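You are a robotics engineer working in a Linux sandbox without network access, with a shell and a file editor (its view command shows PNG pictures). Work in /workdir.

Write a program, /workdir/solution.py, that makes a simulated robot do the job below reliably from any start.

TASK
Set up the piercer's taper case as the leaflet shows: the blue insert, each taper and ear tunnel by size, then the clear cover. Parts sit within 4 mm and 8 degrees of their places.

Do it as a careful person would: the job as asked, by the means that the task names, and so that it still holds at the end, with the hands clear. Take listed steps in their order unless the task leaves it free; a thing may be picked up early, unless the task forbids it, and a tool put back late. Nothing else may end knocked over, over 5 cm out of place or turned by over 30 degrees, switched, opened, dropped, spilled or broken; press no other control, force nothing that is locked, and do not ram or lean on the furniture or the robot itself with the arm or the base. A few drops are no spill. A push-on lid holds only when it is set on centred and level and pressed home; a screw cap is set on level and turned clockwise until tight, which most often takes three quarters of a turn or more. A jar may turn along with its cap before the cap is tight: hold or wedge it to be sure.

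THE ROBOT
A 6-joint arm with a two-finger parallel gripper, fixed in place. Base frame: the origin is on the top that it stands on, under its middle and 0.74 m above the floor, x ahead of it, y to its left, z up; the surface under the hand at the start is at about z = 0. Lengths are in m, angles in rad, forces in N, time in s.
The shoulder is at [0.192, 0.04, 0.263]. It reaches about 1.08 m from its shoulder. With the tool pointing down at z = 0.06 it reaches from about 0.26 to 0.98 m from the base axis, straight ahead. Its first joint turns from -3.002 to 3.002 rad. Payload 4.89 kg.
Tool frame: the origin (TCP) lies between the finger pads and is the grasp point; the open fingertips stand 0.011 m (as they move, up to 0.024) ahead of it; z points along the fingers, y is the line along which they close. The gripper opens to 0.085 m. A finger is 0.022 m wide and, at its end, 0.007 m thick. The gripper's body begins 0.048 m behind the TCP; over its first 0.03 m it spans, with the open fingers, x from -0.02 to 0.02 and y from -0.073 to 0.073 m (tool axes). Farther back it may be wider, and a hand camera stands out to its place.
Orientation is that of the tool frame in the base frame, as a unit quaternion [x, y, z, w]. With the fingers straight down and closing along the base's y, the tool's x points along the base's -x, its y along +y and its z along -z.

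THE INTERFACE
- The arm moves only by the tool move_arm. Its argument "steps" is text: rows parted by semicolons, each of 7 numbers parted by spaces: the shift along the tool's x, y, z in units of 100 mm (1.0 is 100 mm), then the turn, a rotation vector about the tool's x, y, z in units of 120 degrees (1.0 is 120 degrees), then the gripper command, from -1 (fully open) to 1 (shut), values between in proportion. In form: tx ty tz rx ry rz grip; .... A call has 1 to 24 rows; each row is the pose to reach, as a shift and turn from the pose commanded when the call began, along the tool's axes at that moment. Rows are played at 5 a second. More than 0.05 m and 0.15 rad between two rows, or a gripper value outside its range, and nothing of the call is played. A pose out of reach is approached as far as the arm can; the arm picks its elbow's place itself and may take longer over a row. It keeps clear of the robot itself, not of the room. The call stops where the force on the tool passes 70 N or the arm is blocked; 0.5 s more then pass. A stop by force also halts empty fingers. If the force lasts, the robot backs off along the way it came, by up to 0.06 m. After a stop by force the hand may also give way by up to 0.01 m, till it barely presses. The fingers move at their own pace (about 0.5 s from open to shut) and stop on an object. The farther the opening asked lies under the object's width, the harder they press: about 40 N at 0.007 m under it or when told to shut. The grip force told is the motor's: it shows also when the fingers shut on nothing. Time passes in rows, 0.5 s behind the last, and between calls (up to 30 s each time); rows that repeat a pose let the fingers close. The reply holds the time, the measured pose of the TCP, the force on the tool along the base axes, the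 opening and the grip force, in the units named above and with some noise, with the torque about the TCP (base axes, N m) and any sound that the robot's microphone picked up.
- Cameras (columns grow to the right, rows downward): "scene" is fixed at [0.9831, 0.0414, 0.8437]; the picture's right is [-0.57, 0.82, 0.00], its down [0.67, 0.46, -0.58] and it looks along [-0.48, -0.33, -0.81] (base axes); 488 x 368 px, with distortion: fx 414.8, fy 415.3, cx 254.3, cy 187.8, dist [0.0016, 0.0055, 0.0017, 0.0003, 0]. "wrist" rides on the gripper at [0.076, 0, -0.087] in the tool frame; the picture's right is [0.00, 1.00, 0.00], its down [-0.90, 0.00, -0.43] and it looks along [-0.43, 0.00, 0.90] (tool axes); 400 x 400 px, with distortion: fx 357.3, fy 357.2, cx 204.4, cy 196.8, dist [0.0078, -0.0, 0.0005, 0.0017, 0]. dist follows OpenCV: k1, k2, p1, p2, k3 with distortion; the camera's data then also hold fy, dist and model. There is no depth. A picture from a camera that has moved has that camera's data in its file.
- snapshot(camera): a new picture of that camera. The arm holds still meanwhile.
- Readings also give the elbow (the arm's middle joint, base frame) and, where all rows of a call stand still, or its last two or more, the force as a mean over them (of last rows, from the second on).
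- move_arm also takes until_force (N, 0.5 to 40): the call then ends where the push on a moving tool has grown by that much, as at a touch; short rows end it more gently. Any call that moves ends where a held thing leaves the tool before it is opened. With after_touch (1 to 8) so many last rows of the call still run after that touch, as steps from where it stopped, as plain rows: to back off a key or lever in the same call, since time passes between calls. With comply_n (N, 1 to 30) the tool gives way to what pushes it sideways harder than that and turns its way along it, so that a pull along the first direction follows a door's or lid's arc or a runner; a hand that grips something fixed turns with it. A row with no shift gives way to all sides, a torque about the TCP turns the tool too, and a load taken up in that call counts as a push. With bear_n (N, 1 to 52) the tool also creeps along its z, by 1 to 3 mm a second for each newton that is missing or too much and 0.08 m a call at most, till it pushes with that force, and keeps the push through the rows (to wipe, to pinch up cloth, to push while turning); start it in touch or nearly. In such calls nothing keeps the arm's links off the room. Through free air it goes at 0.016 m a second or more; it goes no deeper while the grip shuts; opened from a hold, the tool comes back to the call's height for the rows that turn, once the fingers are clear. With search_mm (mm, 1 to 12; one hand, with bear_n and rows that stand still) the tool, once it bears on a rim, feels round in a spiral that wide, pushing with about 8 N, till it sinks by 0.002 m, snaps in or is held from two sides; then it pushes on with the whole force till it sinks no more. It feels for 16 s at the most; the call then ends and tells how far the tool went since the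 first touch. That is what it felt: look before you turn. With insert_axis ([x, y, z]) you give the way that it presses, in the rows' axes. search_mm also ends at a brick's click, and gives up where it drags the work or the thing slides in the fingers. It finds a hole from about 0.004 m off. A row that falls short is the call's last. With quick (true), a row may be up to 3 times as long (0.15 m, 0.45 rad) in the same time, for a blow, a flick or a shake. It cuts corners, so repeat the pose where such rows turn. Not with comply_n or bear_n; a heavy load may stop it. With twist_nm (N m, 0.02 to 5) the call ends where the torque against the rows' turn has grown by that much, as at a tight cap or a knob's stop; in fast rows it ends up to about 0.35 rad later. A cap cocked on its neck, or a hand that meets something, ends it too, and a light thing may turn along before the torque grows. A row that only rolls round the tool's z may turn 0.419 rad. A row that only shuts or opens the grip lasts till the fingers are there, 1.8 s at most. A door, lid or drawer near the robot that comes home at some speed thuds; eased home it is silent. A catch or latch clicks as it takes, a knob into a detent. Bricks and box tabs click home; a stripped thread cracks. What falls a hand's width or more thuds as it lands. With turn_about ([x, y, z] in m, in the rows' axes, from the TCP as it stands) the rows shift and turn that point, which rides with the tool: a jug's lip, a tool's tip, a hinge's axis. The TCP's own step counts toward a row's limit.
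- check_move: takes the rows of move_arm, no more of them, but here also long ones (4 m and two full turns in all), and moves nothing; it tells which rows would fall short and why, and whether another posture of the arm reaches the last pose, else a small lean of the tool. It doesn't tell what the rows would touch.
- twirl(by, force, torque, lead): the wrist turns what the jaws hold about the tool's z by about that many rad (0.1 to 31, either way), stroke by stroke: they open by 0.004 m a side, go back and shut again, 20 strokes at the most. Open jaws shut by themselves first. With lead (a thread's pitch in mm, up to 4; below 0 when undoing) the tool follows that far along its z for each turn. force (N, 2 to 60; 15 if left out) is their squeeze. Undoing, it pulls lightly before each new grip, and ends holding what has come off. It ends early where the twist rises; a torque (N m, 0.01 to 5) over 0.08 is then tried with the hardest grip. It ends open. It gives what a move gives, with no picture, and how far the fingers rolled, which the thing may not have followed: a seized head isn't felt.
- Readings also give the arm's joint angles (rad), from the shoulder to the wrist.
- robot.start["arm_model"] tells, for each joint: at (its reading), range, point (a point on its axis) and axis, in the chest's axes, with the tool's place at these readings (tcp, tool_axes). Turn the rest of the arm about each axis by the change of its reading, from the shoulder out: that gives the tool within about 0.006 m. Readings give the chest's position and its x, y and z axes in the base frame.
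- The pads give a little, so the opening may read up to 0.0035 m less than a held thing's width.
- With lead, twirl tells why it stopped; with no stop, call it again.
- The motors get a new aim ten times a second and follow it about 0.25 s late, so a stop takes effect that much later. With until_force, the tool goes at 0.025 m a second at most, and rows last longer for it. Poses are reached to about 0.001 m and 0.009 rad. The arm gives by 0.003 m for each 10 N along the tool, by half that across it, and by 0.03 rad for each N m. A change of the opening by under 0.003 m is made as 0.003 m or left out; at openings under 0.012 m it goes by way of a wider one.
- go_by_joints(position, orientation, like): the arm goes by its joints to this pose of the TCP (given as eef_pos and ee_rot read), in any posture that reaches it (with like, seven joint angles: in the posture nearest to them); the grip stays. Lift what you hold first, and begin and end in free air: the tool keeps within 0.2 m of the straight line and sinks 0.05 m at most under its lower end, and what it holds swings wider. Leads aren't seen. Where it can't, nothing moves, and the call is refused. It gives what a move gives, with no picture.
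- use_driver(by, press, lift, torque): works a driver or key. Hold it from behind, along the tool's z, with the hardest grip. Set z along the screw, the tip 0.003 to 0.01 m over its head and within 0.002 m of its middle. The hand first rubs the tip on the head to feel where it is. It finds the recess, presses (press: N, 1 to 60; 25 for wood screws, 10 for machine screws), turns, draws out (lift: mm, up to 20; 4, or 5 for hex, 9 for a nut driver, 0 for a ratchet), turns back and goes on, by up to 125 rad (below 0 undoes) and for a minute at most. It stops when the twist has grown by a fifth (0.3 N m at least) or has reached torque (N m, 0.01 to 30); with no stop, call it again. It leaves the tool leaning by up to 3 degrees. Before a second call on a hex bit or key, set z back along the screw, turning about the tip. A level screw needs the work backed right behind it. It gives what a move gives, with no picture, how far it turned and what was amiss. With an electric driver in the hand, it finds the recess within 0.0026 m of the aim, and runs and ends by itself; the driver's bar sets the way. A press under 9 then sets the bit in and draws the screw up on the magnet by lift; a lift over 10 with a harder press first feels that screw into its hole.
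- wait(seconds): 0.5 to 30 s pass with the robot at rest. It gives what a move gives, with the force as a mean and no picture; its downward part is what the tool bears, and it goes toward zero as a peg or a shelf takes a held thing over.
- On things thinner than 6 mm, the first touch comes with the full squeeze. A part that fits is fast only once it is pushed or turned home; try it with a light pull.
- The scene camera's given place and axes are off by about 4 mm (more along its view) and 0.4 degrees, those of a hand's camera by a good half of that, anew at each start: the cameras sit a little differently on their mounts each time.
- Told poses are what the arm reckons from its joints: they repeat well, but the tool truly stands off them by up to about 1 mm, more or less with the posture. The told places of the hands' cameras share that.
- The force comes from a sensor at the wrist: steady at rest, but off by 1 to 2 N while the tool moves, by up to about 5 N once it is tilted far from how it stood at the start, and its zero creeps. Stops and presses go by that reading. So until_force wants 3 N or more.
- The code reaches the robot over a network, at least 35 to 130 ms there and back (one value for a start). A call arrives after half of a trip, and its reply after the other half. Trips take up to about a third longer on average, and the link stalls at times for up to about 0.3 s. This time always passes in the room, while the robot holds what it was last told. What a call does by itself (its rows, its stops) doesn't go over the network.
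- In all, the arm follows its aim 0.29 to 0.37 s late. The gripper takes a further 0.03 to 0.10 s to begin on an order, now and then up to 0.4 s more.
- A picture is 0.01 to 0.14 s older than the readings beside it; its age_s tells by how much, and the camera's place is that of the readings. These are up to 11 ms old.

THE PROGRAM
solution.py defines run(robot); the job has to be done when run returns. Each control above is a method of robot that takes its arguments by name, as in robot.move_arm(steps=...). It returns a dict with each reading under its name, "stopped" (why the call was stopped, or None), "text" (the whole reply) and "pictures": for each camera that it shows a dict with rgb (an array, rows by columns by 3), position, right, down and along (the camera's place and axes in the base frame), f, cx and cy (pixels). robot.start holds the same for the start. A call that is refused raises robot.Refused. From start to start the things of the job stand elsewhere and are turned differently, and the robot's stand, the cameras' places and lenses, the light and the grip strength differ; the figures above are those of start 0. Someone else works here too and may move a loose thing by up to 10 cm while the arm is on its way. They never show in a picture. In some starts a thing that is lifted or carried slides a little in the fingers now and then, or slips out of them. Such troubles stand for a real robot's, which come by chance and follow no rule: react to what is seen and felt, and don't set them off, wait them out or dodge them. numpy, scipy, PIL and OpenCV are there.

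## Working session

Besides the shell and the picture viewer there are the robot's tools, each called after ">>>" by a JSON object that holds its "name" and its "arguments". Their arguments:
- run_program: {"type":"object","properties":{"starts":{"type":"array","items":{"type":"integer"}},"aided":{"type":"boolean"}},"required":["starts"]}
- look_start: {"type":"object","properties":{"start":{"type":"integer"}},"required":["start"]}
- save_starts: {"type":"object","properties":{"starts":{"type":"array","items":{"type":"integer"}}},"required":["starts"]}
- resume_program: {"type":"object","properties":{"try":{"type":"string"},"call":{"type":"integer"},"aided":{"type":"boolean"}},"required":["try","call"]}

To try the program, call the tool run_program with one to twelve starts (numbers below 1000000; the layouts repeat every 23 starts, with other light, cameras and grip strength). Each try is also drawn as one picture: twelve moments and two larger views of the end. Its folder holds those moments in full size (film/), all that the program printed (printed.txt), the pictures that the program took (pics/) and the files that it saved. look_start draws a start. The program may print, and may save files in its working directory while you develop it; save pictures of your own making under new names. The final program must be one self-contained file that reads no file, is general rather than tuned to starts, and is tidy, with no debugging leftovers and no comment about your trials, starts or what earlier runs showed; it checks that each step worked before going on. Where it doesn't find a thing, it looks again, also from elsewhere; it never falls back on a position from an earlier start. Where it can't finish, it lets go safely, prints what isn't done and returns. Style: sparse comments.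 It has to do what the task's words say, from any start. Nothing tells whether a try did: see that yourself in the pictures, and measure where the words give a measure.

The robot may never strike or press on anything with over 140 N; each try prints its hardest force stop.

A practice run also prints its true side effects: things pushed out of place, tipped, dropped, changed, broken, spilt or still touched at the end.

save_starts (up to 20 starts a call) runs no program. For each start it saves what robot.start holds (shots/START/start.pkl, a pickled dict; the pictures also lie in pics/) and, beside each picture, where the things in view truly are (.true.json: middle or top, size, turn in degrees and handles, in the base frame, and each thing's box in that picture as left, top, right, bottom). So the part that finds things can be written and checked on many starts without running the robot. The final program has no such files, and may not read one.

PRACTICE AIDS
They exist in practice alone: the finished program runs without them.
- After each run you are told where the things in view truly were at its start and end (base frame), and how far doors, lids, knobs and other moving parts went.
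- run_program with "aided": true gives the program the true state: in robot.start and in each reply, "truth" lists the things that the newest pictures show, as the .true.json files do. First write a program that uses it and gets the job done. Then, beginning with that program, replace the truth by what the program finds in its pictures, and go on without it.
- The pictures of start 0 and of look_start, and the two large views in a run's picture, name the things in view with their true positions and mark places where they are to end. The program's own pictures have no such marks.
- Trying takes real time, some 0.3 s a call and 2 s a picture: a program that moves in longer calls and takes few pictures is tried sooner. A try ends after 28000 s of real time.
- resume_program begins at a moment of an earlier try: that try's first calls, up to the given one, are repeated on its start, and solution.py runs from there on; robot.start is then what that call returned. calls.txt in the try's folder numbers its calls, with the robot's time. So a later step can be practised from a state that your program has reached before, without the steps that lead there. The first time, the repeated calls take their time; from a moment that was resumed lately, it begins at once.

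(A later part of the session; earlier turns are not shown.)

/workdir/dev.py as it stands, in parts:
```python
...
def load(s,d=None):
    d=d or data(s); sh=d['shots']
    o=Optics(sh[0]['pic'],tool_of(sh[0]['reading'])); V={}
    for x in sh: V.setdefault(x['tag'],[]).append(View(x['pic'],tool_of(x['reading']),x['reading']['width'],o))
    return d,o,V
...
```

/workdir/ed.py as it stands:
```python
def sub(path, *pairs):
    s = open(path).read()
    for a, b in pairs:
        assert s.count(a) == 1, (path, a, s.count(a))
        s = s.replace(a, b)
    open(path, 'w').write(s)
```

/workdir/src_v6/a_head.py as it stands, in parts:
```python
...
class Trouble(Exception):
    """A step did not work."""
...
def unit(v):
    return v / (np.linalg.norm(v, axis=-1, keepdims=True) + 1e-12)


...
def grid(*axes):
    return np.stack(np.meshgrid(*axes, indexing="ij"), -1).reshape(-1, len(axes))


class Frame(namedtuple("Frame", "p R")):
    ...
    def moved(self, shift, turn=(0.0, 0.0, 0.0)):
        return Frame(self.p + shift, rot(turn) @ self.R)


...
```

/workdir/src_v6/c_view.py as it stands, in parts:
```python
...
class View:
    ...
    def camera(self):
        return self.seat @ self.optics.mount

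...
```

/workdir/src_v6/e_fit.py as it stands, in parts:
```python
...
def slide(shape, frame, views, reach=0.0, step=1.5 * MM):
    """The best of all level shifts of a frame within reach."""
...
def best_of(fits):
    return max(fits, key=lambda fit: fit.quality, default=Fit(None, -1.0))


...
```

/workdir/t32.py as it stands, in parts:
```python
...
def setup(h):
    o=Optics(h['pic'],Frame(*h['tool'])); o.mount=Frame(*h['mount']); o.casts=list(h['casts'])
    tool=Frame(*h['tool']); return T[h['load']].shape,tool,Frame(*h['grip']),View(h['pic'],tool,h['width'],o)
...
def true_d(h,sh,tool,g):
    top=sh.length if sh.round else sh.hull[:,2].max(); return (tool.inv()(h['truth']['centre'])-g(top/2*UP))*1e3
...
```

```bash
cd /workdir && cat src/g_plan.py; cat src/z_dev.py
```

```text
# ---------------------------------------------------------------- planning

COMPASS = np.arange(24) * np.pi / 12
BOTH_WAYS = np.array([0, np.pi])
STAND = np.array([[-0.1, -0.22, 0], [0.137, 0.22, 0.05]])
TRUNK = np.array([[-0.03, -0.09, 0], [0.15, 0.09, 0.35]])
ROBOT_SKIN = np.r_[box_skin(*STAND, 0.01), box_skin(*TRUNK, 0.02)]
HAND_CAMERA = np.array([0.076, 0, -0.087])
PAD = 11 * MM
PADS = np.concatenate([corners(*box) for box in hand_boxes(0.02)[:2]])


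def slack_yaw(p):
    """The yaw at which the wrist is not wound."""
    return heading(p) - np.arcsin(0.13 / max(np.hypot(*p[:2]), 0.15))


def winding(pose):
    return wrap(pose.yaw - slack_yaw(pose.p))


def unwound(pose):
    return pose._replace(yaw=slack_yaw(pose.p) + winding(pose))


def putting(point, place, yaw, lean):
    """The pose that puts a point of the tool frame at a place."""
    return Pose(place - Pose(np.zeros(3), yaw, lean).frame(point), yaw, lean)


class Room:
    """What the arm has to keep clear of, with the hand opened so far and perhaps a load in it."""

    def __init__(self, kinematics, skins, ceiling, opening, load=None, held=None):
        self.kinematics, self.ceiling = kinematics, ceiling
        self.low_levels = [load.carry, 0.105] if load else []
        self.tree = KDTree(np.concatenate([ROBOT_SKIN, *skins]))
        boxes = hand_boxes(opening)
        self.solids = [(Frame(np.zeros(3), np.eye(3)), boxes)]
        self.corners = np.concatenate([corners(*box) for box in boxes])
        self.behind_pads = self.corners[16:]
        if load:
            self.solids.append((held, np.array([[load.hull.min(0), load.hull.max(0)]])))
            self.corners = np.r_[self.corners, held(load.hull)]

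    def height(self, pose):
        return pose.frame(self.corners)[:, 2].min()

    def lifted(self, pose, level=None):
        return pose.raised(pose.p[2] - self.height(pose) + (level or self.ceiling))

    def hand_gap(self, pose):
        frame = pose.frame
        near = self.tree.data[self.tree.query_ball_point(frame([0, 0, -0.03]), 0.21)]
        near = near[near[:, 2] > self.height(pose) - MM]
        gap = frame(self.behind_pads)[:, 2].min()
        for place, boxes in self.solids:
            local = (frame @ place).inv()(near)
            outside = np.maximum(boxes[:, :1] - local, local - boxes[:, 1:])
            gap = (np.linalg.norm(outside.clip(0), axis=2) + outside.max(2).clip(None, 0)).min(initial=gap)
        return gap

    def arm_gaps(self, poses):
        """For each pose the room left round the forearm and wrist, or -1 where it is out of reach."""
        ok, joints = self.kinematics.solve(poses)
        links = [joints[:, i] + share * (joints[:, i + 1] - joints[:, i])
                 for i, share in ((2, 0.5), (2, 0.75), (2, 1), (3, 1), (4, 0.5))]
        return np.where(ok, np.minimum(self.tree.query(links)[0], np.array(links)[..., 2]).min(0) - 0.06, -1)

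    def choose(self, options, least, ample):
        """The best of (cost, pose) that can be come down to from above, or None; a gap under ample costs more."""
        options = sorted(((cost, unwound(pose)) for cost, pose in options), key=lambda option: option[0])
        best, lowest = None, np.inf
        for i in range(0, len(options), 100):
            costs, poses = zip(*options[i:i + 100])
            if costs[0] >= lowest:
                break
            tops = [self.lifted(pose) for pose in poses]
            gaps = self.arm_gaps([*poses, *tops]).reshape(2, -1).min(0)
            for cost, pose, top, gap in zip(costs, poses, tops, gaps):
                for step in [pose, *between([pose, top], 0.012, 1)]:
                    gap = min(gap, self.hand_gap(step)) if gap >= least and cost < lowest else -1
                    total = cost + 3 * max(0, 1 - gap / ample)
                    if gap < least or total >= lowest:
                        break
                else:
                    best, lowest = pose, total
        return best

    def route(self, start, goal):
        """A free way from above one pose to above another, or None. A load is kept low where there is room."""
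        low = [(0.015, level) for level in self.low_levels]
        for least, level in [*low, *grid([0.015, 0.003], self.ceiling + np.array([0, 0.06, 0.18]))]:
            a, b = self.lifted(start, level), self.lifted(goal, level)
            middle = (a.p + b.p) / 2
            hub = np.r_[0.62 * unit(middle[:2] + [0.05, 0.1]), middle[2]]
            vias = [[], [b._replace(p=a.p)], [a._replace(p=b.p)], [a._replace(p=hub), b._replace(p=hub)]]
            for via in vias[:3 if level < self.ceiling else 4]:
                poses = between([a, *via, b], 0.012, 0.15)
                if all(self.height(pose) > 0.025 and self.hand_gap(pose) > least for pose in poses):
                    if self.arm_gaps(poses).min() > least:
                        return [a, *via, b]
        return None


def viewpoints(target, height, slant, yaw):
    """Poses from which the hand camera sees a target at that height, slant and yaw, or nearly so."""
    for turn, lean, higher in grid(wrap(COMPASS), [0, -0.17, 0.17, 0.35], [0, 0.05, 0.1]):
        eye = target + (height + higher) * (UP - np.tan(slant + lean) * spin(yaw + turn)[:, 0])
        yield abs(turn) + 4 * abs(lean) + 15 * higher, putting(HAND_CAMERA, eye, yaw + turn, lean)


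def upright_lean(shape, held):
    """The tool's lean at which what it holds stands upright."""
    lean = np.arctan2(-held.R[0, 2], -held.R[2, 2])
    return (lean + 2.1) % np.pi - 2.1 if isinstance(shape, Tunnel) else lean


def grips(shape, frame, shallow):
    """The ways to take a thing, the better first: the width between the jaws, and poses with their costs."""
    if not shape.round:
        yield shape.width, grasps(shape, frame, heading(frame.R[:, 0]) + BOTH_WAYS, [shape.middle], -2 * MM)
    elif tilt(frame) < 0.15:
        yield shape.width, grasps(shape, frame, COMPASS, [shape.middle], -4 * MM)
    else:
        yaws = heading(frame.R[:, 2]) + BOTH_WAYS
        stations = np.arange(8 * MM, shape.length - 0.015, 4 * MM) if isinstance(shape, Taper) else [shape.middle]
        overlap = -0.27 * shape.width if shallow else -2 * MM
        yield shape.width, grasps(shape, frame, yaws, stations, 2 * MM if tilt(frame) > 1 and not shallow else overlap)
        if isinstance(shape, Tunnel):
            width = shape.length if tilt(frame) > 1 else shape.width
            yield width, grasps(shape, frame, yaws + np.pi / 2, stations, overlap)


def grasps(shape, frame, yaws, stations, overlap):
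    """Poses that grip a thing at stations along its axis, with the pads reaching past the axis by overlap."""
    floor = frame(shape.hull)[:, 2].min()
    below = shape.middle - shape.tips + (0.01 if tilt(frame) > 1 else 0)
    for station, yaw, lean, higher in grid(stations, yaws, np.radians(np.r_[-35:36:5]), np.r_[0:11:2] * MM):
        point = frame(station * UP)
        height = max(floor + 1.5 * MM, point[2] - below) + higher + PAD * (abs(np.sin(lean)) + np.cos(lean))
        if (height - point[2]) * np.cos(lean) < PAD - overlap:
            pose = putting([0, 0, fingertip(shape.width) - PAD], np.r_[point[:2], height], yaw, lean)
            upright = upright_lean(shape, pose.frame.inv() @ frame)
            awkward = 2 * abs(lean) + abs(upright) + 6 * max(0, -1.05 - upright, upright - 0.6)
            yield awkward + 400 * higher + 100 * abs(station - shape.middle), pose


def gripped(shape, held):
    """A thing's frame in the tool frame once the jaws have centred and squared it."""
    middle = held(shape.middle * UP) * [1, 0, 1]
    if abs(held.R[1, 2]) > 0.7:
        return Frame(middle - shape.middle * held.R[:, 2], held.R)
    z = unit(held.R[:, 2] * [1, 0, 1])
    y = np.array([0, 1.0 if shape.round else np.sign(held.R[1, 1]), 0])
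    held = Frame(middle - shape.middle * z, np.c_[np.cross(y, z), y, z])
    if abs(np.arctan2(-z[0], -z[2]) - upright_lean(shape, held)) > 1:
        return held @ Frame(shape.length * UP, rot([0, np.pi, 0]))
    return held


def setting(shape, held, goal, yaw):
    """The pose near a yaw that brings a held thing to its goal."""
    lean = upright_lean(shape, held)
    if not shape.round:
        turn = heading(goal.R[:, 0]) - heading((Pose(0, yaw, lean).frame.R @ held.R)[:, 0])
        yaw += wrap(2 * turn) / 2 if isinstance(shape, Cover) else wrap(turn)
    return putting(held.p, goal.p, yaw, lean)


def set_downs(shape, held, spots):
    """Poses that put a held thing on the bare top: upright if that can be done, else lying."""
    middle = held(shape.middle * UP)
    load = np.r_[held(shape.hull), PADS] - middle
    leans = upright_lean(shape, held) + np.pi / 24 * np.r_[-24:25]
    for lean in leans[(leans > -1.4) & (leans < 0.8)]:
        hand = Pose(np.zeros(3), 0, lean).frame
        slant = tilt(hand @ held)
        cost = 6 * slant if slant < shape.steady else 8 + 6 * abs(slant - np.pi / 2) + abs(lean)
        height = -hand(load)[:, 2].min()
        for far, spot in spots:
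            for yaw in COMPASS[::2]:
                pose = putting(middle, np.r_[spot, height], yaw, lean)
                yield cost + far + 0.1 * abs(winding(pose)), pose




# ======== dev logging
import pickle as _pk, time as _time, functools as _ft, traceback as _tb
_LOG = open('log.txt', 'w')
np.set_printoptions(precision=1, suppress=True, linewidth=200)
_S = dict(calls=0, truth={}, job=None, depth=0, shots=[])
def log(*a):
    print(f"[{_S['calls']}]" + ' ' * _S['depth'], *a, file=_LOG, flush=True)
def _key(t):
    n = t['name']; w = round(t['size'][0] * 1000)
    return {'taper': f'{w-2} mm taper', 'ear tunnel': f'{w-4} mm ear tunnel', 'taper case': 'case', 'taper insert': 'insert', 'case cover': 'cover', 'drip board': 'board', 'drying rack': 'rack'}.get(n, n)
def _note(r):
    for t in r.get('truth', []) or []:
        k = _key(t); old = _S['truth'].get(k)
        if old and any(w in k for w in ('taper','tunnel','case','cover','rack','board','insert','leaflet')) and np.linalg.norm(np.subtract(old['centre'], t['centre'])) > 0.0025 and not (_S['job'] and _S['job'].load and _S['job'].load.name == k):
            log('TRUTH', k, 'moved', old['centre'], '->', t['centre'], 'tilt', t['tilt'])
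        _S['truth'][k] = t
class _Robot:
    def __init__(s, r): s.r = r; s.start = r.start; s.Refused = r.Refused; _note(r.start)
    def __getattr__(s, n):
        def f(**k):
            _S['calls'] += 1; r = getattr(s.r, n)(**k); _note(r); _S['forces'] = _S.get('forces', [])[-3:] + [r.get('contact_force')]
            if n == 'snapshot':
                j = _S['job']
                _S['shots'].append(dict(call=_S['calls'], pic=r['pictures'][k['camera']], tool=tuple(j.arm.tool), width=j.arm.width, mount=tuple(j.optics.mount), truth=dict(_S['truth']), stack=[x.name for x in _tb.extract_stack()][-8:-1],
                    grip=j.load and tuple(j.grip), placed=[t.name for t in j.things if t.placed], opening=j.arm.opening, spots=j.spots, load=j.load and j.load.name, held=j.load and tuple(j.held), frames={t.name: tuple(t.frame) for t in j.things if t.frame is not None}))
            elif n == 'check_move':
                if 'fall short' in r['text']: log('CHECK', r['text'][:200])
            elif r.get('stopped') and 'as much as was asked' in r['stopped']: pass
            elif r.get('stopped') or 'out of reach' in r['text'] or not r['text'].startswith('time'):
                log('STOP', r.get('stopped'), '|', [l for l in r['text'].split('\n') if 'reach' in l], 'F', r.get('contact_force'), 'T', r.get('wrist_torque'))
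            if 'sound' in r['text'] or 'heard' in r['text']: log('SOUND', [l for l in r['text'].split('\n') if 'sound' in l or 'heard' in l])
            return r
        return f
def _fr(thing, f):
    if f is None: return 'None'
    sh = thing.shape; top = sh.length if sh.round else sh.hull[:, 2].max(); c = f(top / 2 * UP)
    s = f"({c[0]*1e3:.1f},{c[1]*1e3:.1f},{c[2]*1e3:.1f}) " + (f"tilt {np.degrees(tilt(f)):.0f}" if sh.round else f"yaw {np.degrees(heading(f.R[:,0])):.1f} tilt {np.degrees(tilt(f)):.1f}")
    t = _S['truth'].get(thing.name)
    if t: s += f" err {(c - t['centre'])*1e3} true " + (f"tilt {t['tilt']}" if sh.round else f"yaw {t['yaw']} tilt {t['tilt']}")
    return s
def _po(p): return f"({p.p[0]*1e3:.1f},{p.p[1]*1e3:.1f},{p.p[2]*1e3:.1f}) yaw {np.degrees(p.yaw):.0f} lean {np.degrees(p.lean):.0f}"
def _wrap(cls, name, after=None, enter=False):
    if not hasattr(cls, name): return
    old = getattr(cls, name)
    def new(self, *a, **k):
        if enter: log(name, *[x.name for x in a if isinstance(x, Thing)], f"t={_S['job'].arm.reading['time']} cpu={_time.process_time():.0f}"); _S['depth'] += 1
        try: r = old(self, *a, **k)
        except Trouble as e:
            if not getattr(e, 'told', 0): e.told = 1; log('TROUBLE in', name, ':', e, f"w {_S['job'].arm.width*1e3:.1f} at", _S['job'].arm.tool.p * 1e3)
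            raise
        finally:
            if enter: _S['depth'] -= 1
        if after: after(self, r, *a, **k)
        return r
    setattr(cls, name, new)
for _n in ('install', 'take_stock', 'review', 'pick', 'place', 'survey'): _wrap(Job, _n, None, True)
_wrap(Job, 'set_down')
_wrap(Job, 'way_to', lambda j, r, *a: (j.load or not r) and log('way', r and (len(r), f'level {j.room(j.arm.width, held=j.held).height(r[-1])*1e3:.0f}')))
_wrap(Job, 'locate', lambda j, r, t, *a: log('located', t.name, _fr(t, t.frame)))
_wrap(Job, 'settle', lambda j, r, t, *a: t.guide and log(' settle', t.name, f'q {r.quality:.2f}', _fr(t, r.frame)))
_wrap(Job, 'calibrate', lambda j, r: log('calibrated', r, j.optics.mount.p * 1e3, _fr(j.case, j.case.frame)))
_wrap(Job, 'tuck', lambda j, r, s: log('tucked', j.arm.reading['contact_force'], j.arm.reading['wrist_torque']))
_wrap(Job, 'release', lambda j, r: log('released'))
_wrap(Job, 'seated', lambda j, r, t, *a: log('seated', t.name, r, f"q {_S['fit'].quality:.2f}", _fr(t, t.frame), 'off', (t.goal.inv() @ t.frame).p * 1e3))
_wrap(Job, 'choose', lambda j, r, room, o, least, ample: least < 0.01 and (log('chose', _po(r), f'gap {room.hand_gap(r)*1e3:.1f}') if r else log('chose nothing')))
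_wrap(Arm, 'press', lambda a, r, p, f: log('press', f, f'{r*1e3:.1f}', _S['forces'][-2:]))
_wrap(Arm, 'feel', lambda a, r, pose, f, *x, **k: (f < 5 or r > .0015) and log('feel', f, 'off', (a.tool.p - pose.p) * 1e3, 'mrad', rotvec(pose.frame.R.T @ a.tool.R) * 1e3, 'F', a.reading['contact_force'], 'T', a.reading['wrist_torque']))
_wrap(Arm, 'set_opening', lambda a, r, o: log(f'opening {o*1e3:.1f} -> {a.width*1e3:.1f}', a.reading['grasp_force']))
_refine = refine
def refine(*a, **k):
    _S['fit'] = _refine(*a, **k); return _S['fit']
def _held(j): return f"{j.held.p*1e3} lean {np.degrees(upright_lean(j.load.shape, j.held)):.1f}"
_wrap(Job, 'track', lambda j, r, t, *a: log('track', t.name, r, f"q {_S['fit'].quality:.2f}", _fr(t, t.frame)))
_wrap(Job, 'check_hold', lambda j, r, *a: log('hold', f"slid {(j.held.p - j.grip.p)[2]*1e3:.1f}", _held(j), f'w {j.arm.width*1e3:.1f}', _fr(j.load, j.arm.tool @ j.held)))
_search = Job.search
def _s(self, thing, *a, **k):
    for fit in _search(self, thing, *a, **k):
        log('search', thing.name, f'q {fit.quality:.2f}', _fr(thing, fit.frame), f'cpu={_time.process_time():.0f}'); yield fit
Job.search = _s
_work = Job.work
def _w(self):
    try: _work(self)
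    except Exception: log('Error', _tb.format_exc()); raise
Job.work = _w
_init = Job.__init__
def _i(self, robot): _S['job'] = self; _init(self, robot)
Job.__init__ = _i
_run = run
def run(robot):
    try: (_resumed if '_resumed' in globals() else _run)(_Robot(robot))
    except BaseException:
        log(_tb.format_exc()); raise
    finally:
        log('end', _S['job'].arm.reading['time'], f'cpu={_time.process_time():.0f}'); _pk.dump(_S['shots'], open('shots.pkl', 'wb'))
```

```bash
cd /workdir && cat src/h_job.py
```

```text
# ---------------------------------------------------------------- the job

ATTEMPTS = 16
# From roomy to cramped: the jaws' extra opening, the least gap round the hand, and whether a shallow grip will do.
LEEWAYS = ((11 * MM, 0.0, False), (5 * MM, -0.5 * MM, False), (5 * MM, -0.5 * MM, True), (5 * MM, -3 * MM, True))
NUDGES = np.array([[0, 0], [0, 0], [1.2, 0], [-1.2, 0], [0, 0.8], [0, -0.8], [2.4, 0], [-2.4, 0]]) * MM
# How far the leading corner is outward and above the rim, and how much higher the block is across and along from it.
TUCK = np.array([[-2, 5, 6.5, 12], [-2, -3.5, 6.5, 12], [1, -3.5, 6.5, 12], [1, -3.5, 0, 12], [0.5, -3.5, 0, 0]]) * MM


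class Thing:
    """A part belongs at home in the frame of its guide; misses are places where the hand did not find it."""

    def __init__(self, name, shape, guide=None, home=None):
        self.name, self.shape, self.guide = name, shape, guide
        self.home = guide and Frame(np.array(home, float), np.eye(3))
        self.frame, self.placed, self.pressed = None, False, False
        self.attempts, self.misses = 0, []

    @property
    def goal(self):
        return self.guide.frame @ self.home

    @property
    def hull(self):
        return self.frame(self.shape.hull)

    @property
    def centre(self):
        return self.frame(self.shape.hull.mean(0))

    def covers(self, place, margin):
        return np.all(np.abs(self.frame.inv()(np.r_[place[:2], 0])[:2]) < self.shape.high[:2] + margin)

    def missed(self, frame):
        return sum(np.linalg.norm(frame.p - miss) < 0.015 for miss in self.misses)

    def at_home(self, frame):
        own = self.goal.inv() @ frame
        if isinstance(self.shape, Cover) and own.R[0, 0] < 0:
            own = own @ standing([0, 0], 0, np.pi)
        if self.shape.round:
            return np.abs(own.p).max() < 3 * MM and tilt(own) < 0.13
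        foot = self.shape.hull[:8:2]
        return np.abs(own(foot) - foot).max() < 3 * MM


class Job:
    def __init__(self, robot):
        self.robot, self.arm = robot, Arm(robot)
        self.optics = Optics(robot.start["pictures"]["wrist"], self.arm.tool)
        self.leaflet = Thing("leaflet", Leaflet())
        self.board = Thing("board", Block((160, 104, 6), WARM, 1.8))
        self.rack = Thing("rack", Rack())
        self.case = Thing("case", Case())
        self.insert = Thing("insert", Insert(), self.case, [0, INSERT_ROW, FLOOR])
        self.cover = Thing("cover", Cover(), self.case, [0, 0, FLOOR])
        self.tapers = [Thing(f"{10 + 2 * i} mm taper", Taper(i), self.insert, [x, 0, 0]) for i, x in enumerate(COLUMNS)]
        self.tunnels = [Thing(f"{10 + 2 * i} mm ear tunnel", Tunnel(i), self.case, [x, PEG_ROW, FLOOR])
                        for i, x in enumerate(COLUMNS)]
        self.steps = [[self.insert], self.tapers, self.tunnels, [self.cover]]
        self.parts = sum(self.steps, [])
        self.things = [self.leaflet, self.board, self.rack, self.case, *self.parts]
        self.load = self.grip = self.held = self.spots = None
        self.chosen, self.shunned = [], []

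    # ------------------------------------------------------------ getting about

    def known(self, but=None):
        return [thing for thing in self.things if thing.frame is not None and thing not in (but, self.load)]

    def room(self, opening, but=None, held=None):
        skins, ceiling = [thing.frame(thing.shape.skin) for thing in self.known(but)], 0.29
        if self.leaflet.frame is not None:
            blocks = [thing.hull for thing in self.things if thing.frame is not None and not thing.shape.round]
            back = np.concatenate(blocks)[:, 1].min() - 5 * MM
            wall = grid(np.arange(0, 1.3, 0.03), [back], np.arange(0, 0.8, 0.03))
            skins, ceiling = [*skins, wall], 0.128
        return Room(self.arm.kinematics, skins, ceiling, opening, held and self.load.shape, held)

    def choose(self, room, options, least, ample):
        """Poses like those of failed attempts cost more, so that the next attempt differs."""
        def penalty(pose):
            return sum(np.linalg.norm(pose.p - bad.p) < 0.01 and abs(wrap(pose.yaw - bad.yaw)) < 0.4
                       for bad in self.shunned)

        pose = room.choose(((cost + penalty(pose), pose) for cost, pose in options), least, ample)
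        self.chosen += [pose] if pose else []
        return pose

    def lift(self):
        top = self.room(self.arm.width, held=self.held).lifted(self.arm.pose)
        if top.p[2] > self.arm.tool.p[2] + 5 * MM:
            self.arm.move(top)

    def way_to(self, goal, opening=FULL_OPENING):
        """A way to above a pose, or None. An empty hand is lifted and takes the opening as it goes."""
        widest = self.arm.width if self.load else max(opening, self.arm.width)
        if not self.load and opening != self.arm.opening:
            self.lift()
            self.arm.opening = opening
        return self.room(widest, held=self.held).route(self.arm.pose, goal)

    def travel(self, goal, opening=FULL_OPENING):
        way = self.way_to(goal, opening)
        if way is None:
            raise Trouble("there is no free way")
        self.arm.move(*way)

    # ------------------------------------------------------------ looking

    def look(self):
        picture = self.robot.snapshot(camera="wrist")["pictures"]["wrist"]
        return View(picture, self.arm.tool, self.arm.width, self.optics)

    def look_from(self, options):
        """A view from the best of the poses, as a list that is empty where none can be reached."""
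        room = self.room(self.arm.width if self.load else FULL_OPENING, held=self.held)
        options = [(cost, pose) for cost, pose in options if pose.p[2] > room.lifted(pose).p[2] - 0.02]
        pose = self.choose(room, options, 0.015, 0.03)
        way = pose and self.way_to(pose)
        if not way:
            return []
        self.arm.move(*way, pose)
        view = self.look()
        return [view.without([self.arm.tool(self.held(self.load.shape.hull))]) if self.load else view]

    def survey(self, yaw=-np.pi / 2):
        xs = np.linspace(0.2, 0.95, 6)
        places = [(x, -0.36, 0) for x in xs] + [(x, -0.12, 0) for x in xs[:0:-1]]
        return [view for place in places for view in self.look_from(viewpoints(place, 0.41, 0.3, yaw))]

    def inspect(self, thing, frame):
        """Close views of a place from two opposite sides and from above."""
        target, yaw = frame(thing.shape.hull.mean(0)), self.arm.pose.yaw
        if not thing.shape.round or self.case.covers(target, 0):
            axis = self.case.frame.R[:, 1] if thing.shape.round else frame.R[:, int(thing is not self.cover)]
            yaw += wrap(2 * (heading(axis) - yaw)) / 2
        turn = -np.pi / 2 * np.sign(wrap(yaw - slack_yaw(target)))
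        return [view for k, slant in enumerate((0.55, 0.16, 0.55))
                for view in self.look_from(viewpoints(target, thing.shape.viewing_height, slant, yaw + k * turn))]

    def bare(self, views, thing, more=()):
        """The views without the things that would hide or mimic this one."""
        others = [other for other in self.known(thing) if other.shape.round or other in more
                  or (other, thing, other.placed) == (self.insert, self.case, False)]
        hulls = [other.hull for other in others]
        if thing.shape.round and thing.shape.tint == self.insert.shape.tint and self.insert in self.known():
            hulls.append(self.insert.hull)
        if thing is self.tunnels[-1] and self.rack.frame is not None:
            hulls += [self.rack.frame(cup + thing.shape.hull + 4 * MM * UP) for cup in Rack.cups]
        return [view.without(hulls) for view in views]

    # ------------------------------------------------------------ finding

    def floors(self, thing, place):
        """The heights on which a thing may rest at a place."""
        if thing.shape.round:
            under = [self.board, self.rack, self.case, self.insert, self.cover]
        else:
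            under = [self.case] if thing.guide else []
        under = [other for other in under if other.frame is not None and other.covers(place, 0.012)]
        floors = [FLOOR if other is self.case else other.frame(other.shape.high)[2] for other in under]
        if self.rack in under and thing.attempts > 1:
            floors.append(Rack.brim)
        return floors if any(other.covers(place, -0.015) for other in under) else [0.0, *floors]

    def settle(self, thing, frame, views, reach):
        """The best fit near a frame."""
        shape, place = thing.shape, frame(thing.shape.hull.mean(0))
        floors = self.floors(thing, place)
        if shape.round:
            return settle_round(shape, frame(shape.middle * UP), views, floors, reach, tilt(frame) > 1)
        flips = (0, np.pi) if thing is self.insert and not thing.placed else (0,)
        seeds = [standing(place, floor, heading(frame.R[:, 0]) + flip) for floor in floors for flip in flips]
        fit = best_of(settle_block(shape, seed, views, reach, (-1.5, 0, 1.5)) for seed in seeds)
        if thing.guide and not thing.placed and len(views) > 1:
            free = refine(shape, fit.frame, facing(views, shape, fit.frame), [3] * 6, reaches=(4, 4, 3, 2, 1.5, 1.5))
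            rise = (free.frame(shape.hull) - fit.frame(shape.hull))[:, 2].max()
            return free if rise > 3 * MM and free.quality > fit.quality else fit
        return fit

    def search(self, thing, views, wary=True):
        """Fits of a thing anywhere in the views, the likeliest first."""
        shape = thing.shape
        pale = not shape.tint.pure and thing is not self.case
        mimics = [self.leaflet] + [self.insert, self.case] * (wary and pale)
        mimics += [self.board] * (thing is self.rack) + [self.rack] * (wary and thing is self.tunnels[-1])
        views = [view.without([corners(*STAND)]) for view in self.bare(views, thing, mimics)]
        if not shape.round:
            fits = [self.settle(thing, seed, views, 6 * MM) for seed in block_seeds(shape, views, 3)]
            yield from sorted(fits, key=lambda fit: -fit.quality)
            return
        before_wall = (CHART_PLACES - self.leaflet.frame.p[:2]) @ self.leaflet.frame.R[:2, 1] < 0
        area = before_wall & (np.linalg.norm(CHART_PLACES, axis=2) < 1.12) & (CHART_PLACES[..., 0] > 0.05)
        fits = []
        for lying in (False, True):
            reach = (20 if lying and isinstance(shape, Taper) else 6) * MM
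            fits += [settle_round(shape, place, views, self.floors(thing, place), reach, lying)
                     for place in round_seeds(shape, views, lying, area)]
            fits.sort(key=lambda fit: -fit.quality)
            while fits and fits[0].quality > shape.plain * (0.5 if lying else 1):
                best = fits[0]
                yield best
                fits = [fit for fit in fits if fit.frame and np.linalg.norm(fit.frame.p - best.frame.p) > 0.015]

    def guesses(self, thing, seen):
        """Where a thing may be: where it was, then close by, then anywhere."""
        if thing.frame is not None:
            centre = thing.centre * [1, 1, 0]
            yield thing.frame
            seen = seen + [view for yaw in (0, 2.1, 4.2) for view in
                           self.look_from(viewpoints(centre, 0.36, 0.35, slack_yaw(centre) - 2.1 + yaw))]
        for wary, yaw in ((True, None), (True, -np.pi / 2), (False, 0.0)):
            seen = seen if yaw is None else self.survey(yaw)
            for fit in islice(self.search(thing, seen, wary), 4):
                if fit.quality > 0.5 * thing.shape.plain:
                    yield fit.frame

    def locate(self, thing, seen=()):
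        def trust(fit):
            return fit.quality - 0.1 * thing.missed(fit.frame)

        fits = []
        for guess in self.guesses(thing, list(seen)):
            fit = self.settle(thing, guess, self.bare(self.inspect(thing, guess), thing), 9 * MM)
            if fit.quality > 0.65 * thing.shape.plain:
                fits.append(fit)
                if trust(fit) > thing.shape.plain:
                    break
        if not fits:
            raise Lost(f"the {thing.name} was not found")
        self.update(thing, max(fits, key=trust).frame)

    def update(self, thing, frame):
        """Notes a thing's frame; the case and what is in it go together."""
        group = [other for other in self.known() if other.placed or other is self.case]
        if thing in (self.case, self.insert) and thing in group:
            change = frame @ thing.frame.inv()
            for other in group:
                other.frame = change @ other.frame
        thing.frame = frame

    def take_stock(self):
        for yaw in (-np.pi / 2, 0.0, -np.pi / 4):
            views = self.survey(yaw)
            for thing in (self.leaflet, self.case):
                thing.frame = next(self.search(thing, views)).frame
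            if self.calibrate():
                break
        else:
            raise Trouble("the case was not found")
        rounds = sorted(self.tapers + self.tunnels, key=lambda thing: (thing.shape.steel, thing in self.tapers))
        for thing in (self.leaflet, self.insert, self.board, self.rack, self.cover, *rounds):
            fit = next(self.search(thing, views), best_of([]))
            thing.frame = fit.frame if fit.quality > 0.5 * thing.shape.plain else None
        for thing in self.parts:
            if thing.frame is None or thing is self.tapers[-1]:
                self.locate(thing, views)
        if self.rack.frame is not None:
            self.rack.shape.add_cups(self.rack.frame.inv()([taper.frame.p for taper in self.tapers]))
        outline = cv2.convexHull(np.float32([thing.centre[:2] for thing in self.parts]))
        self.spots = np.array([spot for spot in grid(np.arange(0.3, 0.9, 0.02), np.arange(-0.4, 0.2, 0.02))
                               if cv2.pointPolygonTest(outline, spot, True) > -0.03])

    def calibrate(self):
        place, views = self.case.frame.p, []
        for turn, z in ((-2.4, 0.15), (-0.8, 0.15), (0.8, 0.15), (2.4, 0.15), (2.4, 0.125)):
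            views += self.look_from((abs(off), Pose(place + z * UP, slack_yaw(place) + turn + off, 0))
                                    for off in (0, -0.3, 0.3))
        mount = self.optics.mount
        fit = calibrate(self.case.shape, self.case.frame, views) if len(views) > 2 else best_of([])
        if fit.quality > 0.45:
            self.case.frame = fit.frame
            return True
        self.optics.mount, self.case.frame = mount, None
        return False

    # ------------------------------------------------------------ handling

    def track(self, thing, views, reach, spread):
        """Corrects a thing's frame; tells whether it is still about there."""
        views = self.bare(views, thing)
        turns = np.radians([0, -1.5, 1.5] if reach > 5 * MM else [0])
        rough = best_of(slide(thing.shape, thing.frame.moved(0, turn * UP), views, reach, MM) for turn in turns)
        fit = refine(thing.shape, rough.frame, views, spread, reaches=(3, 2, 1.5, 1.5))
        if fit.quality > max(thing.shape.faint, 0.3):
            self.update(thing, fit.frame)
        return fit.quality > thing.shape.faint

    def verify(self, thing):
        views = self.look_from(viewpoints(thing.centre, thing.shape.viewing_height, 0.4, self.arm.pose.yaw))
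        if not self.track(thing, views, 3 * MM, LEVEL):
            self.locate(thing)

    def plan_grasp(self, part):
        """The thing's width between the jaws, their opening, and the pose."""
        shape = part.shape

        def wrist_cost(pose):
            if shape.round:
                return 0.05 * abs(unwound(pose).yaw - self.arm.pose.yaw)
            return 0.3 * abs(winding(setting(shape, pose.frame.inv() @ part.frame, part.goal, pose.yaw)))

        for margin, least, shallow in LEEWAYS:
            ways = list(grips(shape, part.frame, shallow))
            first = part.attempts % len(ways) if self.shunned else 0
            for width, options in ways[first:] + ways[:first]:
                options = [(cost + wrist_cost(pose), pose) for cost, pose in options]
                grasp = self.choose(self.room(width + margin, but=part), options, least, 0.008)
                if grasp:
                    return width, width + margin, grasp
        raise Trouble(f"there is no room for the fingers at the {part.name}")

    def pick(self, part):
        shape, before = part.shape, part.frame
        width, opening, grasp = self.plan_grasp(part)
        above = grasp.shifted((part.hull[:, 2].max() - grasp.p[2] + 0.045) * UP)
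        self.travel(grasp, opening)
        self.arm.approach(above)
        seen = self.track(part, [self.look()], 3 * MM, LEVEL * (1.5, 1.5, 0, 0, 0, 0 if shape.round else 0.5))
        if not seen and not (shape.round and part.missed(before)):
            part.misses.append(before.p)
            raise Trouble(f"the {part.name} is no longer where it was")
        grasp = grasp.shifted(part.frame(shape.middle * UP) - before(shape.middle * UP))
        grasp = grasp._replace(yaw=grasp.yaw + (0 if shape.round else rotvec(part.frame.R @ before.R.T)[2]))
        self.arm.approach(grasp._replace(p=np.r_[grasp.p[:2], above.p[2] - 0.015]))
        self.arm.approach(grasp, (5 if shape.round else 2.5) * MM)
        self.arm.grip()
        self.load, part.pressed = part, False
        self.held = self.grip = gripped(shape, self.arm.tool.inv() @ part.frame)
        if not (0.4 * width if isinstance(shape, Taper) else width - 4.5 * MM) < self.arm.width < width + 2.5 * MM:
            part.misses.append(part.frame.p)
            self.release()
            raise Trouble(f"the {part.name} was not gripped")

    @property
    def gripping(self):
        return self.load is not None and self.arm.width > 4 * MM

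    def release(self):
        """Opens the fingers and rises; a load that has slipped out is taken to be under them."""
        part, frame = self.load, self.arm.tool @ self.held
        part.frame = frame if self.gripping else standing(frame.p, 0, heading(frame.R[:, 0]))
        self.load = self.held = None
        self.arm.set_opening(max(self.arm.width, 0.008) + 0.006)
        self.lift()

    def check_hold(self, view):
        """Corrects how the load sits in the fingers, in which it may have slid."""
        frame = self.arm.tool @ self.grip
        same, *others = (slide(self.load.shape, frame.moved(dz * MM * UP), [view]) for dz in np.r_[0, -10:6:0.5])
        slid = best_of(others)
        self.held = self.arm.tool.inv() @ (slid if slid.quality > max(same.quality + 0.1, 0.2) else same).frame

    def sight(self, part, reach, spread):
        """Looks at the load and its seat together; tells whether the seat is still about there."""
        view = self.look()
        self.check_hold(view)
        if part is not self.cover:
            view = view.without([self.arm.tool(self.held(part.shape.hull))])
        return self.track(part.guide, [view], reach, spread)

    def seat(self, yaw, height=0.0):
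        return setting(self.load.shape, self.held, self.load.goal, yaw).shifted(height * UP)

    def bring(self, part):
        """Carries a part to above its seat, and gives the yaw to set it in with."""
        shape = part.shape
        for _ in range(3):
            liked = heading(part.goal.R[:, 0]) + (np.pi / 2 if isinstance(shape, Tunnel) else np.pi)
            poses = [self.seat(liked + turn) for turn in np.arange(0, 2 * np.pi, np.pi / 36 if shape.round else np.pi)]
            options = [(abs(wrap(pose.yaw - liked) if shape.round else winding(pose)), pose) for pose in poses]
            pose = self.choose(self.room(shape.width + 0.006), options, -2 * MM, 0.008)
            if pose is None:
                raise Trouble(f"there is no room for the fingers at the place of the {part.name}")
            self.travel(pose)
            if self.sight(part, 8 * MM, 2 * LEVEL):
                return pose.yaw
            self.locate(self.case)
        raise Trouble("the case keeps moving")

    def tuck(self, seat):
        """Dips a block in by one corner, slides that corner home and levels the block. One with play is slid
        so much farther, which may take the case along; gives the seat that it is then over."""
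        shape, block = self.load.shape, seat.frame @ self.held
        corner = block(shape.high * [1, 1, 0])
        for outward, height, across, along in TUCK:
            turn = rot(block.R @ [-across / shape.size[1], along / shape.size[0], 0])
            shift = block.R @ [outward + np.sign(outward) * shape.play, outward, shape.depth + height]
            self.arm.glide(Frame(corner + shift + turn @ (seat.p - corner), turn @ seat.frame.R), until_force=10)
        return seat.shifted(shape.play * block.R[:, 0])

    def lower(self, seat):
        """Sets the load in; tells whether it went home."""
        shape = self.load.shape
        self.arm.feel(seat.shifted((shape.depth + 0.005) * UP), 6, 0.004)
        if not shape.round:
            seat = self.tuck(seat)
        if self.arm.feel(seat, 4) > 0.6 * shape.depth + 0.5 * MM:
            return False
        return shape.round or self.press_home(seat)

    def press_home(self, seat):
        part = self.load
        part.pressed = self.arm.press(seat, part.shape.push) < 0.25 * part.shape.depth
        return part.pressed

    def place(self, part):
        yaw = self.bring(part)
        for nudge in NUDGES:
            self.arm.approach(self.seat(yaw, part.shape.depth + 0.035))
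            if not self.sight(part, 2 * MM, LEVEL * (1, 1, 0, 0, 0, 0.3)):
                raise Trouble("the case is no longer where it was")
            if self.lower(self.seat(yaw).shifted(spin(yaw)[:, :2] @ nudge)):
                self.release()
                return
        raise Trouble(f"the {part.name} does not go in")

    def set_down(self):
        """Empties the hand; a load is put on a free spot."""
        if self.gripping:
            shape = self.load.shape
            if self.arm.slipped:
                self.held = self.grip.moved(-0.05 * self.arm.tool.R[2])
            room = self.room(shape.width + 0.012, held=self.grip)
            gaps = room.tree.query(np.c_[self.spots, np.zeros(len(self.spots))])[0]
            costs = 20 * np.maximum(0, shape.hull[:, 0].max() + 0.07 - gaps)
            costs += np.linalg.norm(self.spots - self.arm.tool.p[:2], axis=1)
            costs += 3 * np.abs(np.hypot(*self.spots.T) - 0.6)
            spots = [(costs[i], self.spots[i]) for i in np.argsort(costs)[:40:3]]
            pose = self.choose(room, set_downs(shape, self.grip, spots), 0.0, 0.02)
            if pose is None:
                raise Trouble(f"there is no room to put the {self.load.name} down")
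            self.travel(pose)
            self.arm.feel(pose.shifted(-2 * MM * UP), 4)
        if self.load:
            self.release()

    def seated(self, part, views):
        """Tells whether the views show a part in its place."""
        self.track(part.guide, views, 3 * MM, 2 * LEVEL)
        views = facing(self.bare(views, part), part.shape, part.goal)
        if part.shape.round:
            fit = refine(part.shape, part.goal, views, (1, 1, 0.5, 3, 3, 3), reaches=(3, 2, 1.5))
        else:
            fit = self.settle(part, part.goal, views, 3 * MM)
        part.placed = fit.quality > part.shape.dim and part.at_home(fit.frame)
        if part.placed:
            part.frame = fit.frame
        if part.placed and part is self.insert:
            self.case.shape = LinedCase()
        return part.placed

    def confirm(self, part):
        return self.seated(part, self.inspect(part, part.goal))

    def already_in(self, part):
        return part.at_home(part.frame) and (part.shape.round or part.pressed) and self.confirm(part)

    def install(self, part):
        """One attempt; a part that does not stand upright is only stood up by it."""
        if self.already_in(part):
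            return
        self.locate(part)
        if self.already_in(part):
            return
        if part is not self.cover:
            self.verify(self.cover)
        self.pick(part)
        if tilt(part.frame) > 0.2:
            self.set_down()
            return
        if part.shape.round or not part.at_home(part.frame):
            self.place(part)
        else:
            self.press_home(self.arm.pose)
            self.release()
        if not self.confirm(part):
            raise Trouble(f"the {part.name} does not stay in its place")

    def review(self):
        """Looks the filled case over; tells whether all parts are in their places."""
        self.locate(self.case)
        yaw = heading(self.case.frame.R[:, 1])
        views = [view for x in (-0.07, 0, 0.07)
                 for view in self.look_from(viewpoints(self.case.frame([x, 0, 0]), 0.24, 0.4, yaw))]
        return all([self.seated(part, views) or self.confirm(part) for part in self.parts[1:-1]])

    def work(self):
        self.take_stock()
        while not self.cover.placed:
            wanting = next(step for step in self.steps if not all(part.placed for part in step))
            part = min(wanting, key=lambda part: (part.placed, part.attempts // 4))
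            if part.attempts >= ATTEMPTS:
                raise Trouble(f"the {part.name} could not be put in")
            part.attempts += 1
            self.chosen = []
            try:
                self.set_down()
                if part is not self.cover or self.review():
                    self.install(part)
                self.shunned = []
            except Trouble as trouble:
                print(f"Trying again, as {trouble}.")
                part.attempts += 4 * isinstance(trouble, Lost)
                self.shunned += self.chosen

    def withdraw(self):
        """Leaves the hand empty and clear of everything."""
        try:
            self.set_down()
        except Trouble:
            if self.gripping:
                self.arm.feel(self.arm.pose.shifted(-self.arm.tool.p[2] * UP), 4)
            if self.load:
                self.release()
        self.arm.move(self.arm.pose.raised(0.2))


def run(robot):
    job = Job(robot)
    for stage in (job.work, job.withdraw):
        try:
            stage()
        except Exception as trouble:
            print(f"Stopped: {trouble}.")
    wanting = [part.name for part in job.parts if not part.placed]
    print("Not in place: " + ", ".join(wanting) if wanting else "The case is set up.")
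```

```bash
cd /workdir && cat t32.py; echo ------; cat t33.py; echo -----; cat rep.py; echo ----; cat mkresume.py; cat ed.py; ls runs | tail -30
```

```text
from dev import *
H=pickle.load(open('holds.pkl','rb'))
class _R: start=pickle.load(open('/workdir/shots/0/start.pkl','rb'))
J=Job(_R()); T={t.name:t for t in J.things}
def setup(h):
    o=Optics(h['pic'],Frame(*h['tool'])); o.mount=Frame(*h['mount']); o.casts=list(h['casts'])
    tool=Frame(*h['tool']); return T[h['load']].shape,tool,Frame(*h['grip']),View(h['pic'],tool,h['width'],o)
def kind(n): return ('steel ' if n[:2]=='20' else '')+n.split()[-1]
def true_d(h,sh,tool,g):
    top=sh.length if sh.round else sh.hull[:,2].max(); return (tool.inv()(h['truth']['centre'])-g(top/2*UP))*1e3
if __name__=='__main__':
    R={}; t0=time.time()
    SH=grid(np.r_[-8:9],[0],np.r_[-8:11])*MM
    for h in H[::2][:int(sys.argv[1])]:
        sh,tool,g,v=setup(h); d=true_d(h,sh,tool,g)
        if np.abs(d).max()>15: continue
        same=slide(sh,tool@g,[v]); best=best_of(slide(sh,tool@g.moved(s),[v]) for s in SH)
        fit=refine(sh,best.frame,[v],(2,.3,2,0,0,0),tool.R,(2,1.5,1.5))
        e=lambda f:((tool.inv()@f.frame).p-g.p)*1e3
        R.setdefault(kind(h['load']),[]).append(np.r_[(e(best)-d)[::2],(e(fit)-d)[::2],same.quality,best.quality,fit.quality])
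    print(time.time()-t0)
    for k,r in R.items():
        r=np.array(r); print(k,len(r),'\n mean',r.mean(0),'\n std ',r.std(0),'\n min ',r.min(0),'\n max ',r.max(0))
------
from t32 import *
R={}
for h in H:
    sh,tool,g,v=setup(h); d=true_d(h,sh,tool,g)
    if np.abs(d).max()>15 or not sh.round: continue
    f=tool@g; u=unit(np.cross(f(sh.middle*UP)-v.camera.p,tool.R[:,1])); ut=tool.R.T@u
    ss=np.r_[-8:8.1:.4]; q=np.array([slide(sh,f.moved(s*MM*u),[v]).quality for s in ss]); i=q.argmax()
    R.setdefault(kind(h['load']),[]).append((h['tag'],h['call'],h['load'],np.r_[ss[i],q[i],q[20],d[0],d[2],d@ut,ut[0],ut[2]],q))
pickle.dump(R,open('t33.pkl','wb'))
for k,r in R.items():
    a=np.array([x[3] for x in r]); ok=(a[:,1]>.25)&(np.abs(a[:,0])<2.5)
    print(k,len(a),'s mean/std',a[ok,0].mean(),a[ok,0].std(),'true',a[ok,3:6].mean(0),a[ok,3:6].std(0),'u',a[:,6:].mean(0),'corr x,z',np.corrcoef(a[ok][:,[0,3,4]].T)[0,1:], 'slope x',np.polyfit(a[ok,0],a[ok,3],1))
    for x in r:
        if abs(x[3][0])>1.9 and x[3][1]>.18 and x[3][1]>x[3][2]+.08: print('   ',*x[:3],x[3][:6])
-----
# usage: rep.py NNN : trouble lines of a batch
import sys,glob,re
for d in sorted(glob.glob(f'/workdir/runs/{sys.argv[1]}_*')):
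    L=open(d+'/log.txt').read().split('\n'); cur=''; out=[]
    for l in L:
        m=re.search(r'install (.*) t=',l)
        if m: cur=m.group(1)
        if re.search(r'TROUBLE|way None|Error|STOP (?!.*left the tool)',l): out.append(f'   {cur}: '+re.sub(r' +',' ',l)[:150])
    print(d.split('/')[-1],[l for l in L if '] end' in l],[re.search(r'press \S+ (\S+)',l).group(1) for l in L if ' press ' in l]); print('\n'.join(out[:int(sys.argv[2]) if len(sys.argv)>2 else 8]))
----
# usage: mkresume.py runtag snapshotcall bodyfile ; resume at call snapshotcall-1 (a move)
import sys,pickle,glob,base64,subprocess,numpy as np
tag,call,body=sys.argv[1],int(sys.argv[2]),open(sys.argv[3]).read()
from dev import shots,rundir
X=shots(tag); x=[x for x in X if x['call']==call][0]
st=pickle.load(open('/workdir/shots/0/start.pkl','rb'))
L=lambda f:[np.asarray(a).tolist() for a in f]
x0=[y for y in X if y.get('spots') is not None]; x0=(x0 or X)[0]; feet=L([x0['frames']['rack'].inv()(x0['frames'][f'{10+2*i} mm taper'].p) for i in range(6)]) if 'rack' in x0['frames'] else []
state=dict(feet=feet,frames={k:L(f) for k,f in x['frames'].items()},mount=L(x['mount']),casts=L(X[0]['view'].optics.casts[:12]),load=x['load'],held=x['held'] and L(x['held']),
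  placed=x.get('placed',[]),opening=x.get('opening',x['width']-.008 if x['load'] else x['width']),spots=L(x['spots']) if x.get('spots') is not None else None,model=st['arm_model'],pic={k:np.asarray(st['pictures']['wrist'][k]).tolist() for k in ('position','right','down','along')})
subprocess.run(['./build.sh'])
open('solution.py','a').write(f'''
_STATE = {state!r}
def _resumed(robot):
    F = lambda f: Frame(*map(np.array, f)); s = _STATE
    robot.start = dict(robot.start, arm_model=s['model'], pictures=dict(wrist=s['pic'])); _S['calls'] = {call-1}
    j = Job(robot); j.optics.mount = F(s['mount']); j.optics.casts = s['casts']; j.arm.opening = s['opening']; j.spots = np.array(s['spots'])
    for t in j.things:
        t.frame = F(s['frames'][t.name]) if t.name in s['frames'] else None; t.placed = t.name in s['placed']
        if t.name == s["load"]: j.load, j.held, j.grip, j.arm.hold = t, F(s["held"]), F(s["held"]), j.arm.width
    T = {{t.name: t for t in j.things}}; a = j.arm
    if j.rack.frame is not None: j.rack.shape.add_cups(np.array(s['feet']))
    j.take_stock = lambda: None
    if j.insert.placed: j.case.shape = LinedCase()
''' + ''.join('    '+l+'\n' for l in body.split('\n')))
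print('resume',rundir(tag).split('/')[-1],'at',call-1)
def sub(path, *pairs):
    s = open(path).read()
    for a, b in pairs:
        assert s.count(a) == 1, (path, a, s.count(a))
        s = s.replace(a, b)
    open(path, 'w').write(s)
028_start101
028_start102
028_start103
028_start92
028_start93
028_start94
028_start95
028_start96
028_start97
028_start98
028_start99
029_start100
030_start127
030_start128
030_start129
030_start130
030_start131
030_start132
030_start133
030_start134
030_start135
030_start136
030_start137
030_start138
031_start127
031_start130
032_start127
033_start127
034_start127
035_start127
```

```bash
cd /workdir && cat > t34.py <<'EOF'
from t32 import *
SH=grid(np.r_[-8:9],[0],np.r_[-6:11])*MM
R={}
t0=time.time()
for h in H:
    sh,tool,g,v=setup(h); d=true_d(h,sh,tool,g)
    if np.abs(d).max()>15 or sh.round: continue
    f=tool@g
    same=slide(sh,f,[v]); best=best_of(slide(sh,tool@g.moved(s),[v]) for s in SH)
    e=((tool.inv()@best.frame).p-g.p)*1e3
    R.setdefault(h['load'],[]).append((h['tag'],h['call'],np.r_[e[::2],d[::2],same.quality,best.quality]))
print(time.time()-t0)
np.set_printoptions(precision=2,suppress=True)
for k,r in R.items():
    print(k,len(r))
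    for x in r:
        a=x[2]
        if a[5]>max(a[4]+.1,.2) or np.abs(a[2:4]).max()>1.8: print('  ',x[0],x[1],a)
EOF
python3 t34.py
```

```text
38.07415223121643
insert 76
   020_start23 56 [-1.    7.    0.92  5.    0.21  0.61]
   020_start23 58 [-1.    7.    1.04  5.2   0.22  0.62]
   020_start28 56 [-1.   -0.   -0.11 -0.6   0.58  0.69]
   023_start90 60 [-1.   -0.    0.71 -0.4   0.58  0.69]
   023_start90 62 [-1.    0.   -0.01  0.7   0.61  0.71]
cover 74
   020_start26 526 [1.   2.   2.19 3.79 0.48 0.69]
   020_start26 528 [1.   2.   1.84 3.   0.5  0.71]
   023_start78 553 [ 2.   -1.    0.76  0.11  0.62  0.72]
```

```bash
cd /workdir && python3 - <<'EOF'
from ed import sub
sub('src/h_job.py',
('''        """Corrects how the load sits in the fingers, in which it may have slid."""
        frame = self.arm.tool @ self.grip
        same, *others = (slide(self.load.shape, frame.moved(dz * MM * UP), [view]) for dz in np.r_[0, -10:6:0.5])
        slid = best_of(others)
        self.held = self.arm.tool.inv() @ (slid if slid.quality > max(same.quality + 0.1, 0.2) else same).frame
''','''        """Corrects how a block sits in the fingers. Of a small part one view tells that it slid, but not where to."""
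        shape, tool = self.load.shape, self.arm.tool
        frame = tool @ self.grip
        if shape.round:
            across_view = unit(np.cross(frame(shape.middle * UP) - view.camera.p, tool.R[:, 1]))
            shifts = np.outer(np.r_[-8:8.1:0.4], across_view)
        else:
            shifts = grid(np.r_[-8:9], [0], np.r_[-6:11]) @ tool.R.T
        same, *others = (slide(shape, frame.moved(shift * MM), [view]) for shift in [np.zeros(3), *shifts])
        slid = best_of(others)
        fit = slid if slid.quality > max(same.quality + 0.1, 0.2) else same
        if not shape.round:
            self.held = tool.inv() @ fit.frame
        elif np.linalg.norm(fit.frame.p - frame.p) > 2.5 * MM:
            raise Trouble(f"the {self.load.name} slid in the fingers")
'''))
EOF
./build.sh; awk 'length>120' solution.py | head -3; python3 - <<'EOF'
import pickle,numpy as np
np.set_printoptions(precision=2,suppress=True)
R=pickle.load(open('/workdir/t33.pkl','rb'))
for k,r in R.items():
    for x in r:
        a=x[3]
        if (abs(a[0])>2.5 and a[1]>max(a[2]+.1,.2)) or np.hypot(a[3],a[4])>3: print(k,x[:3],a[:6], 'DET' if (abs(a[0])>2.5 and a[1]>max(a[2]+.1,.2)) else '')
EOF
```

```text
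1663 solution.py
    return {'taper': f'{w-2} mm taper', 'ear tunnel': f'{w-4} mm ear tunnel', 'taper case': 'case', 'taper insert': 'insert', 'case cover': 'cover', 'drip board': 'board', 'drying rack': 'rack'}.get(n, n)
        if old and any(w in k for w in ('taper','tunnel','case','cover','rack','board','insert','leaflet')) and np.linalg.norm(np.subtract(old['centre'], t['centre'])) > 0.0025 and not (_S['job'] and _S['job'].load and _S['job'].load.name == k):
            _S['calls'] += 1; r = getattr(s.r, n)(**k); _note(r); _S['forces'] = _S.get('forces', [])[-3:] + [r.get('contact_force')]
taper ('028_start93', 415, '14 mm taper') [ 1.2   0.37 -0.1   4.37 -7.55  0.86] 
taper ('028_start93', 417, '14 mm taper') [ 1.2   0.37 -0.1   3.86 -7.45  1.21] 
```

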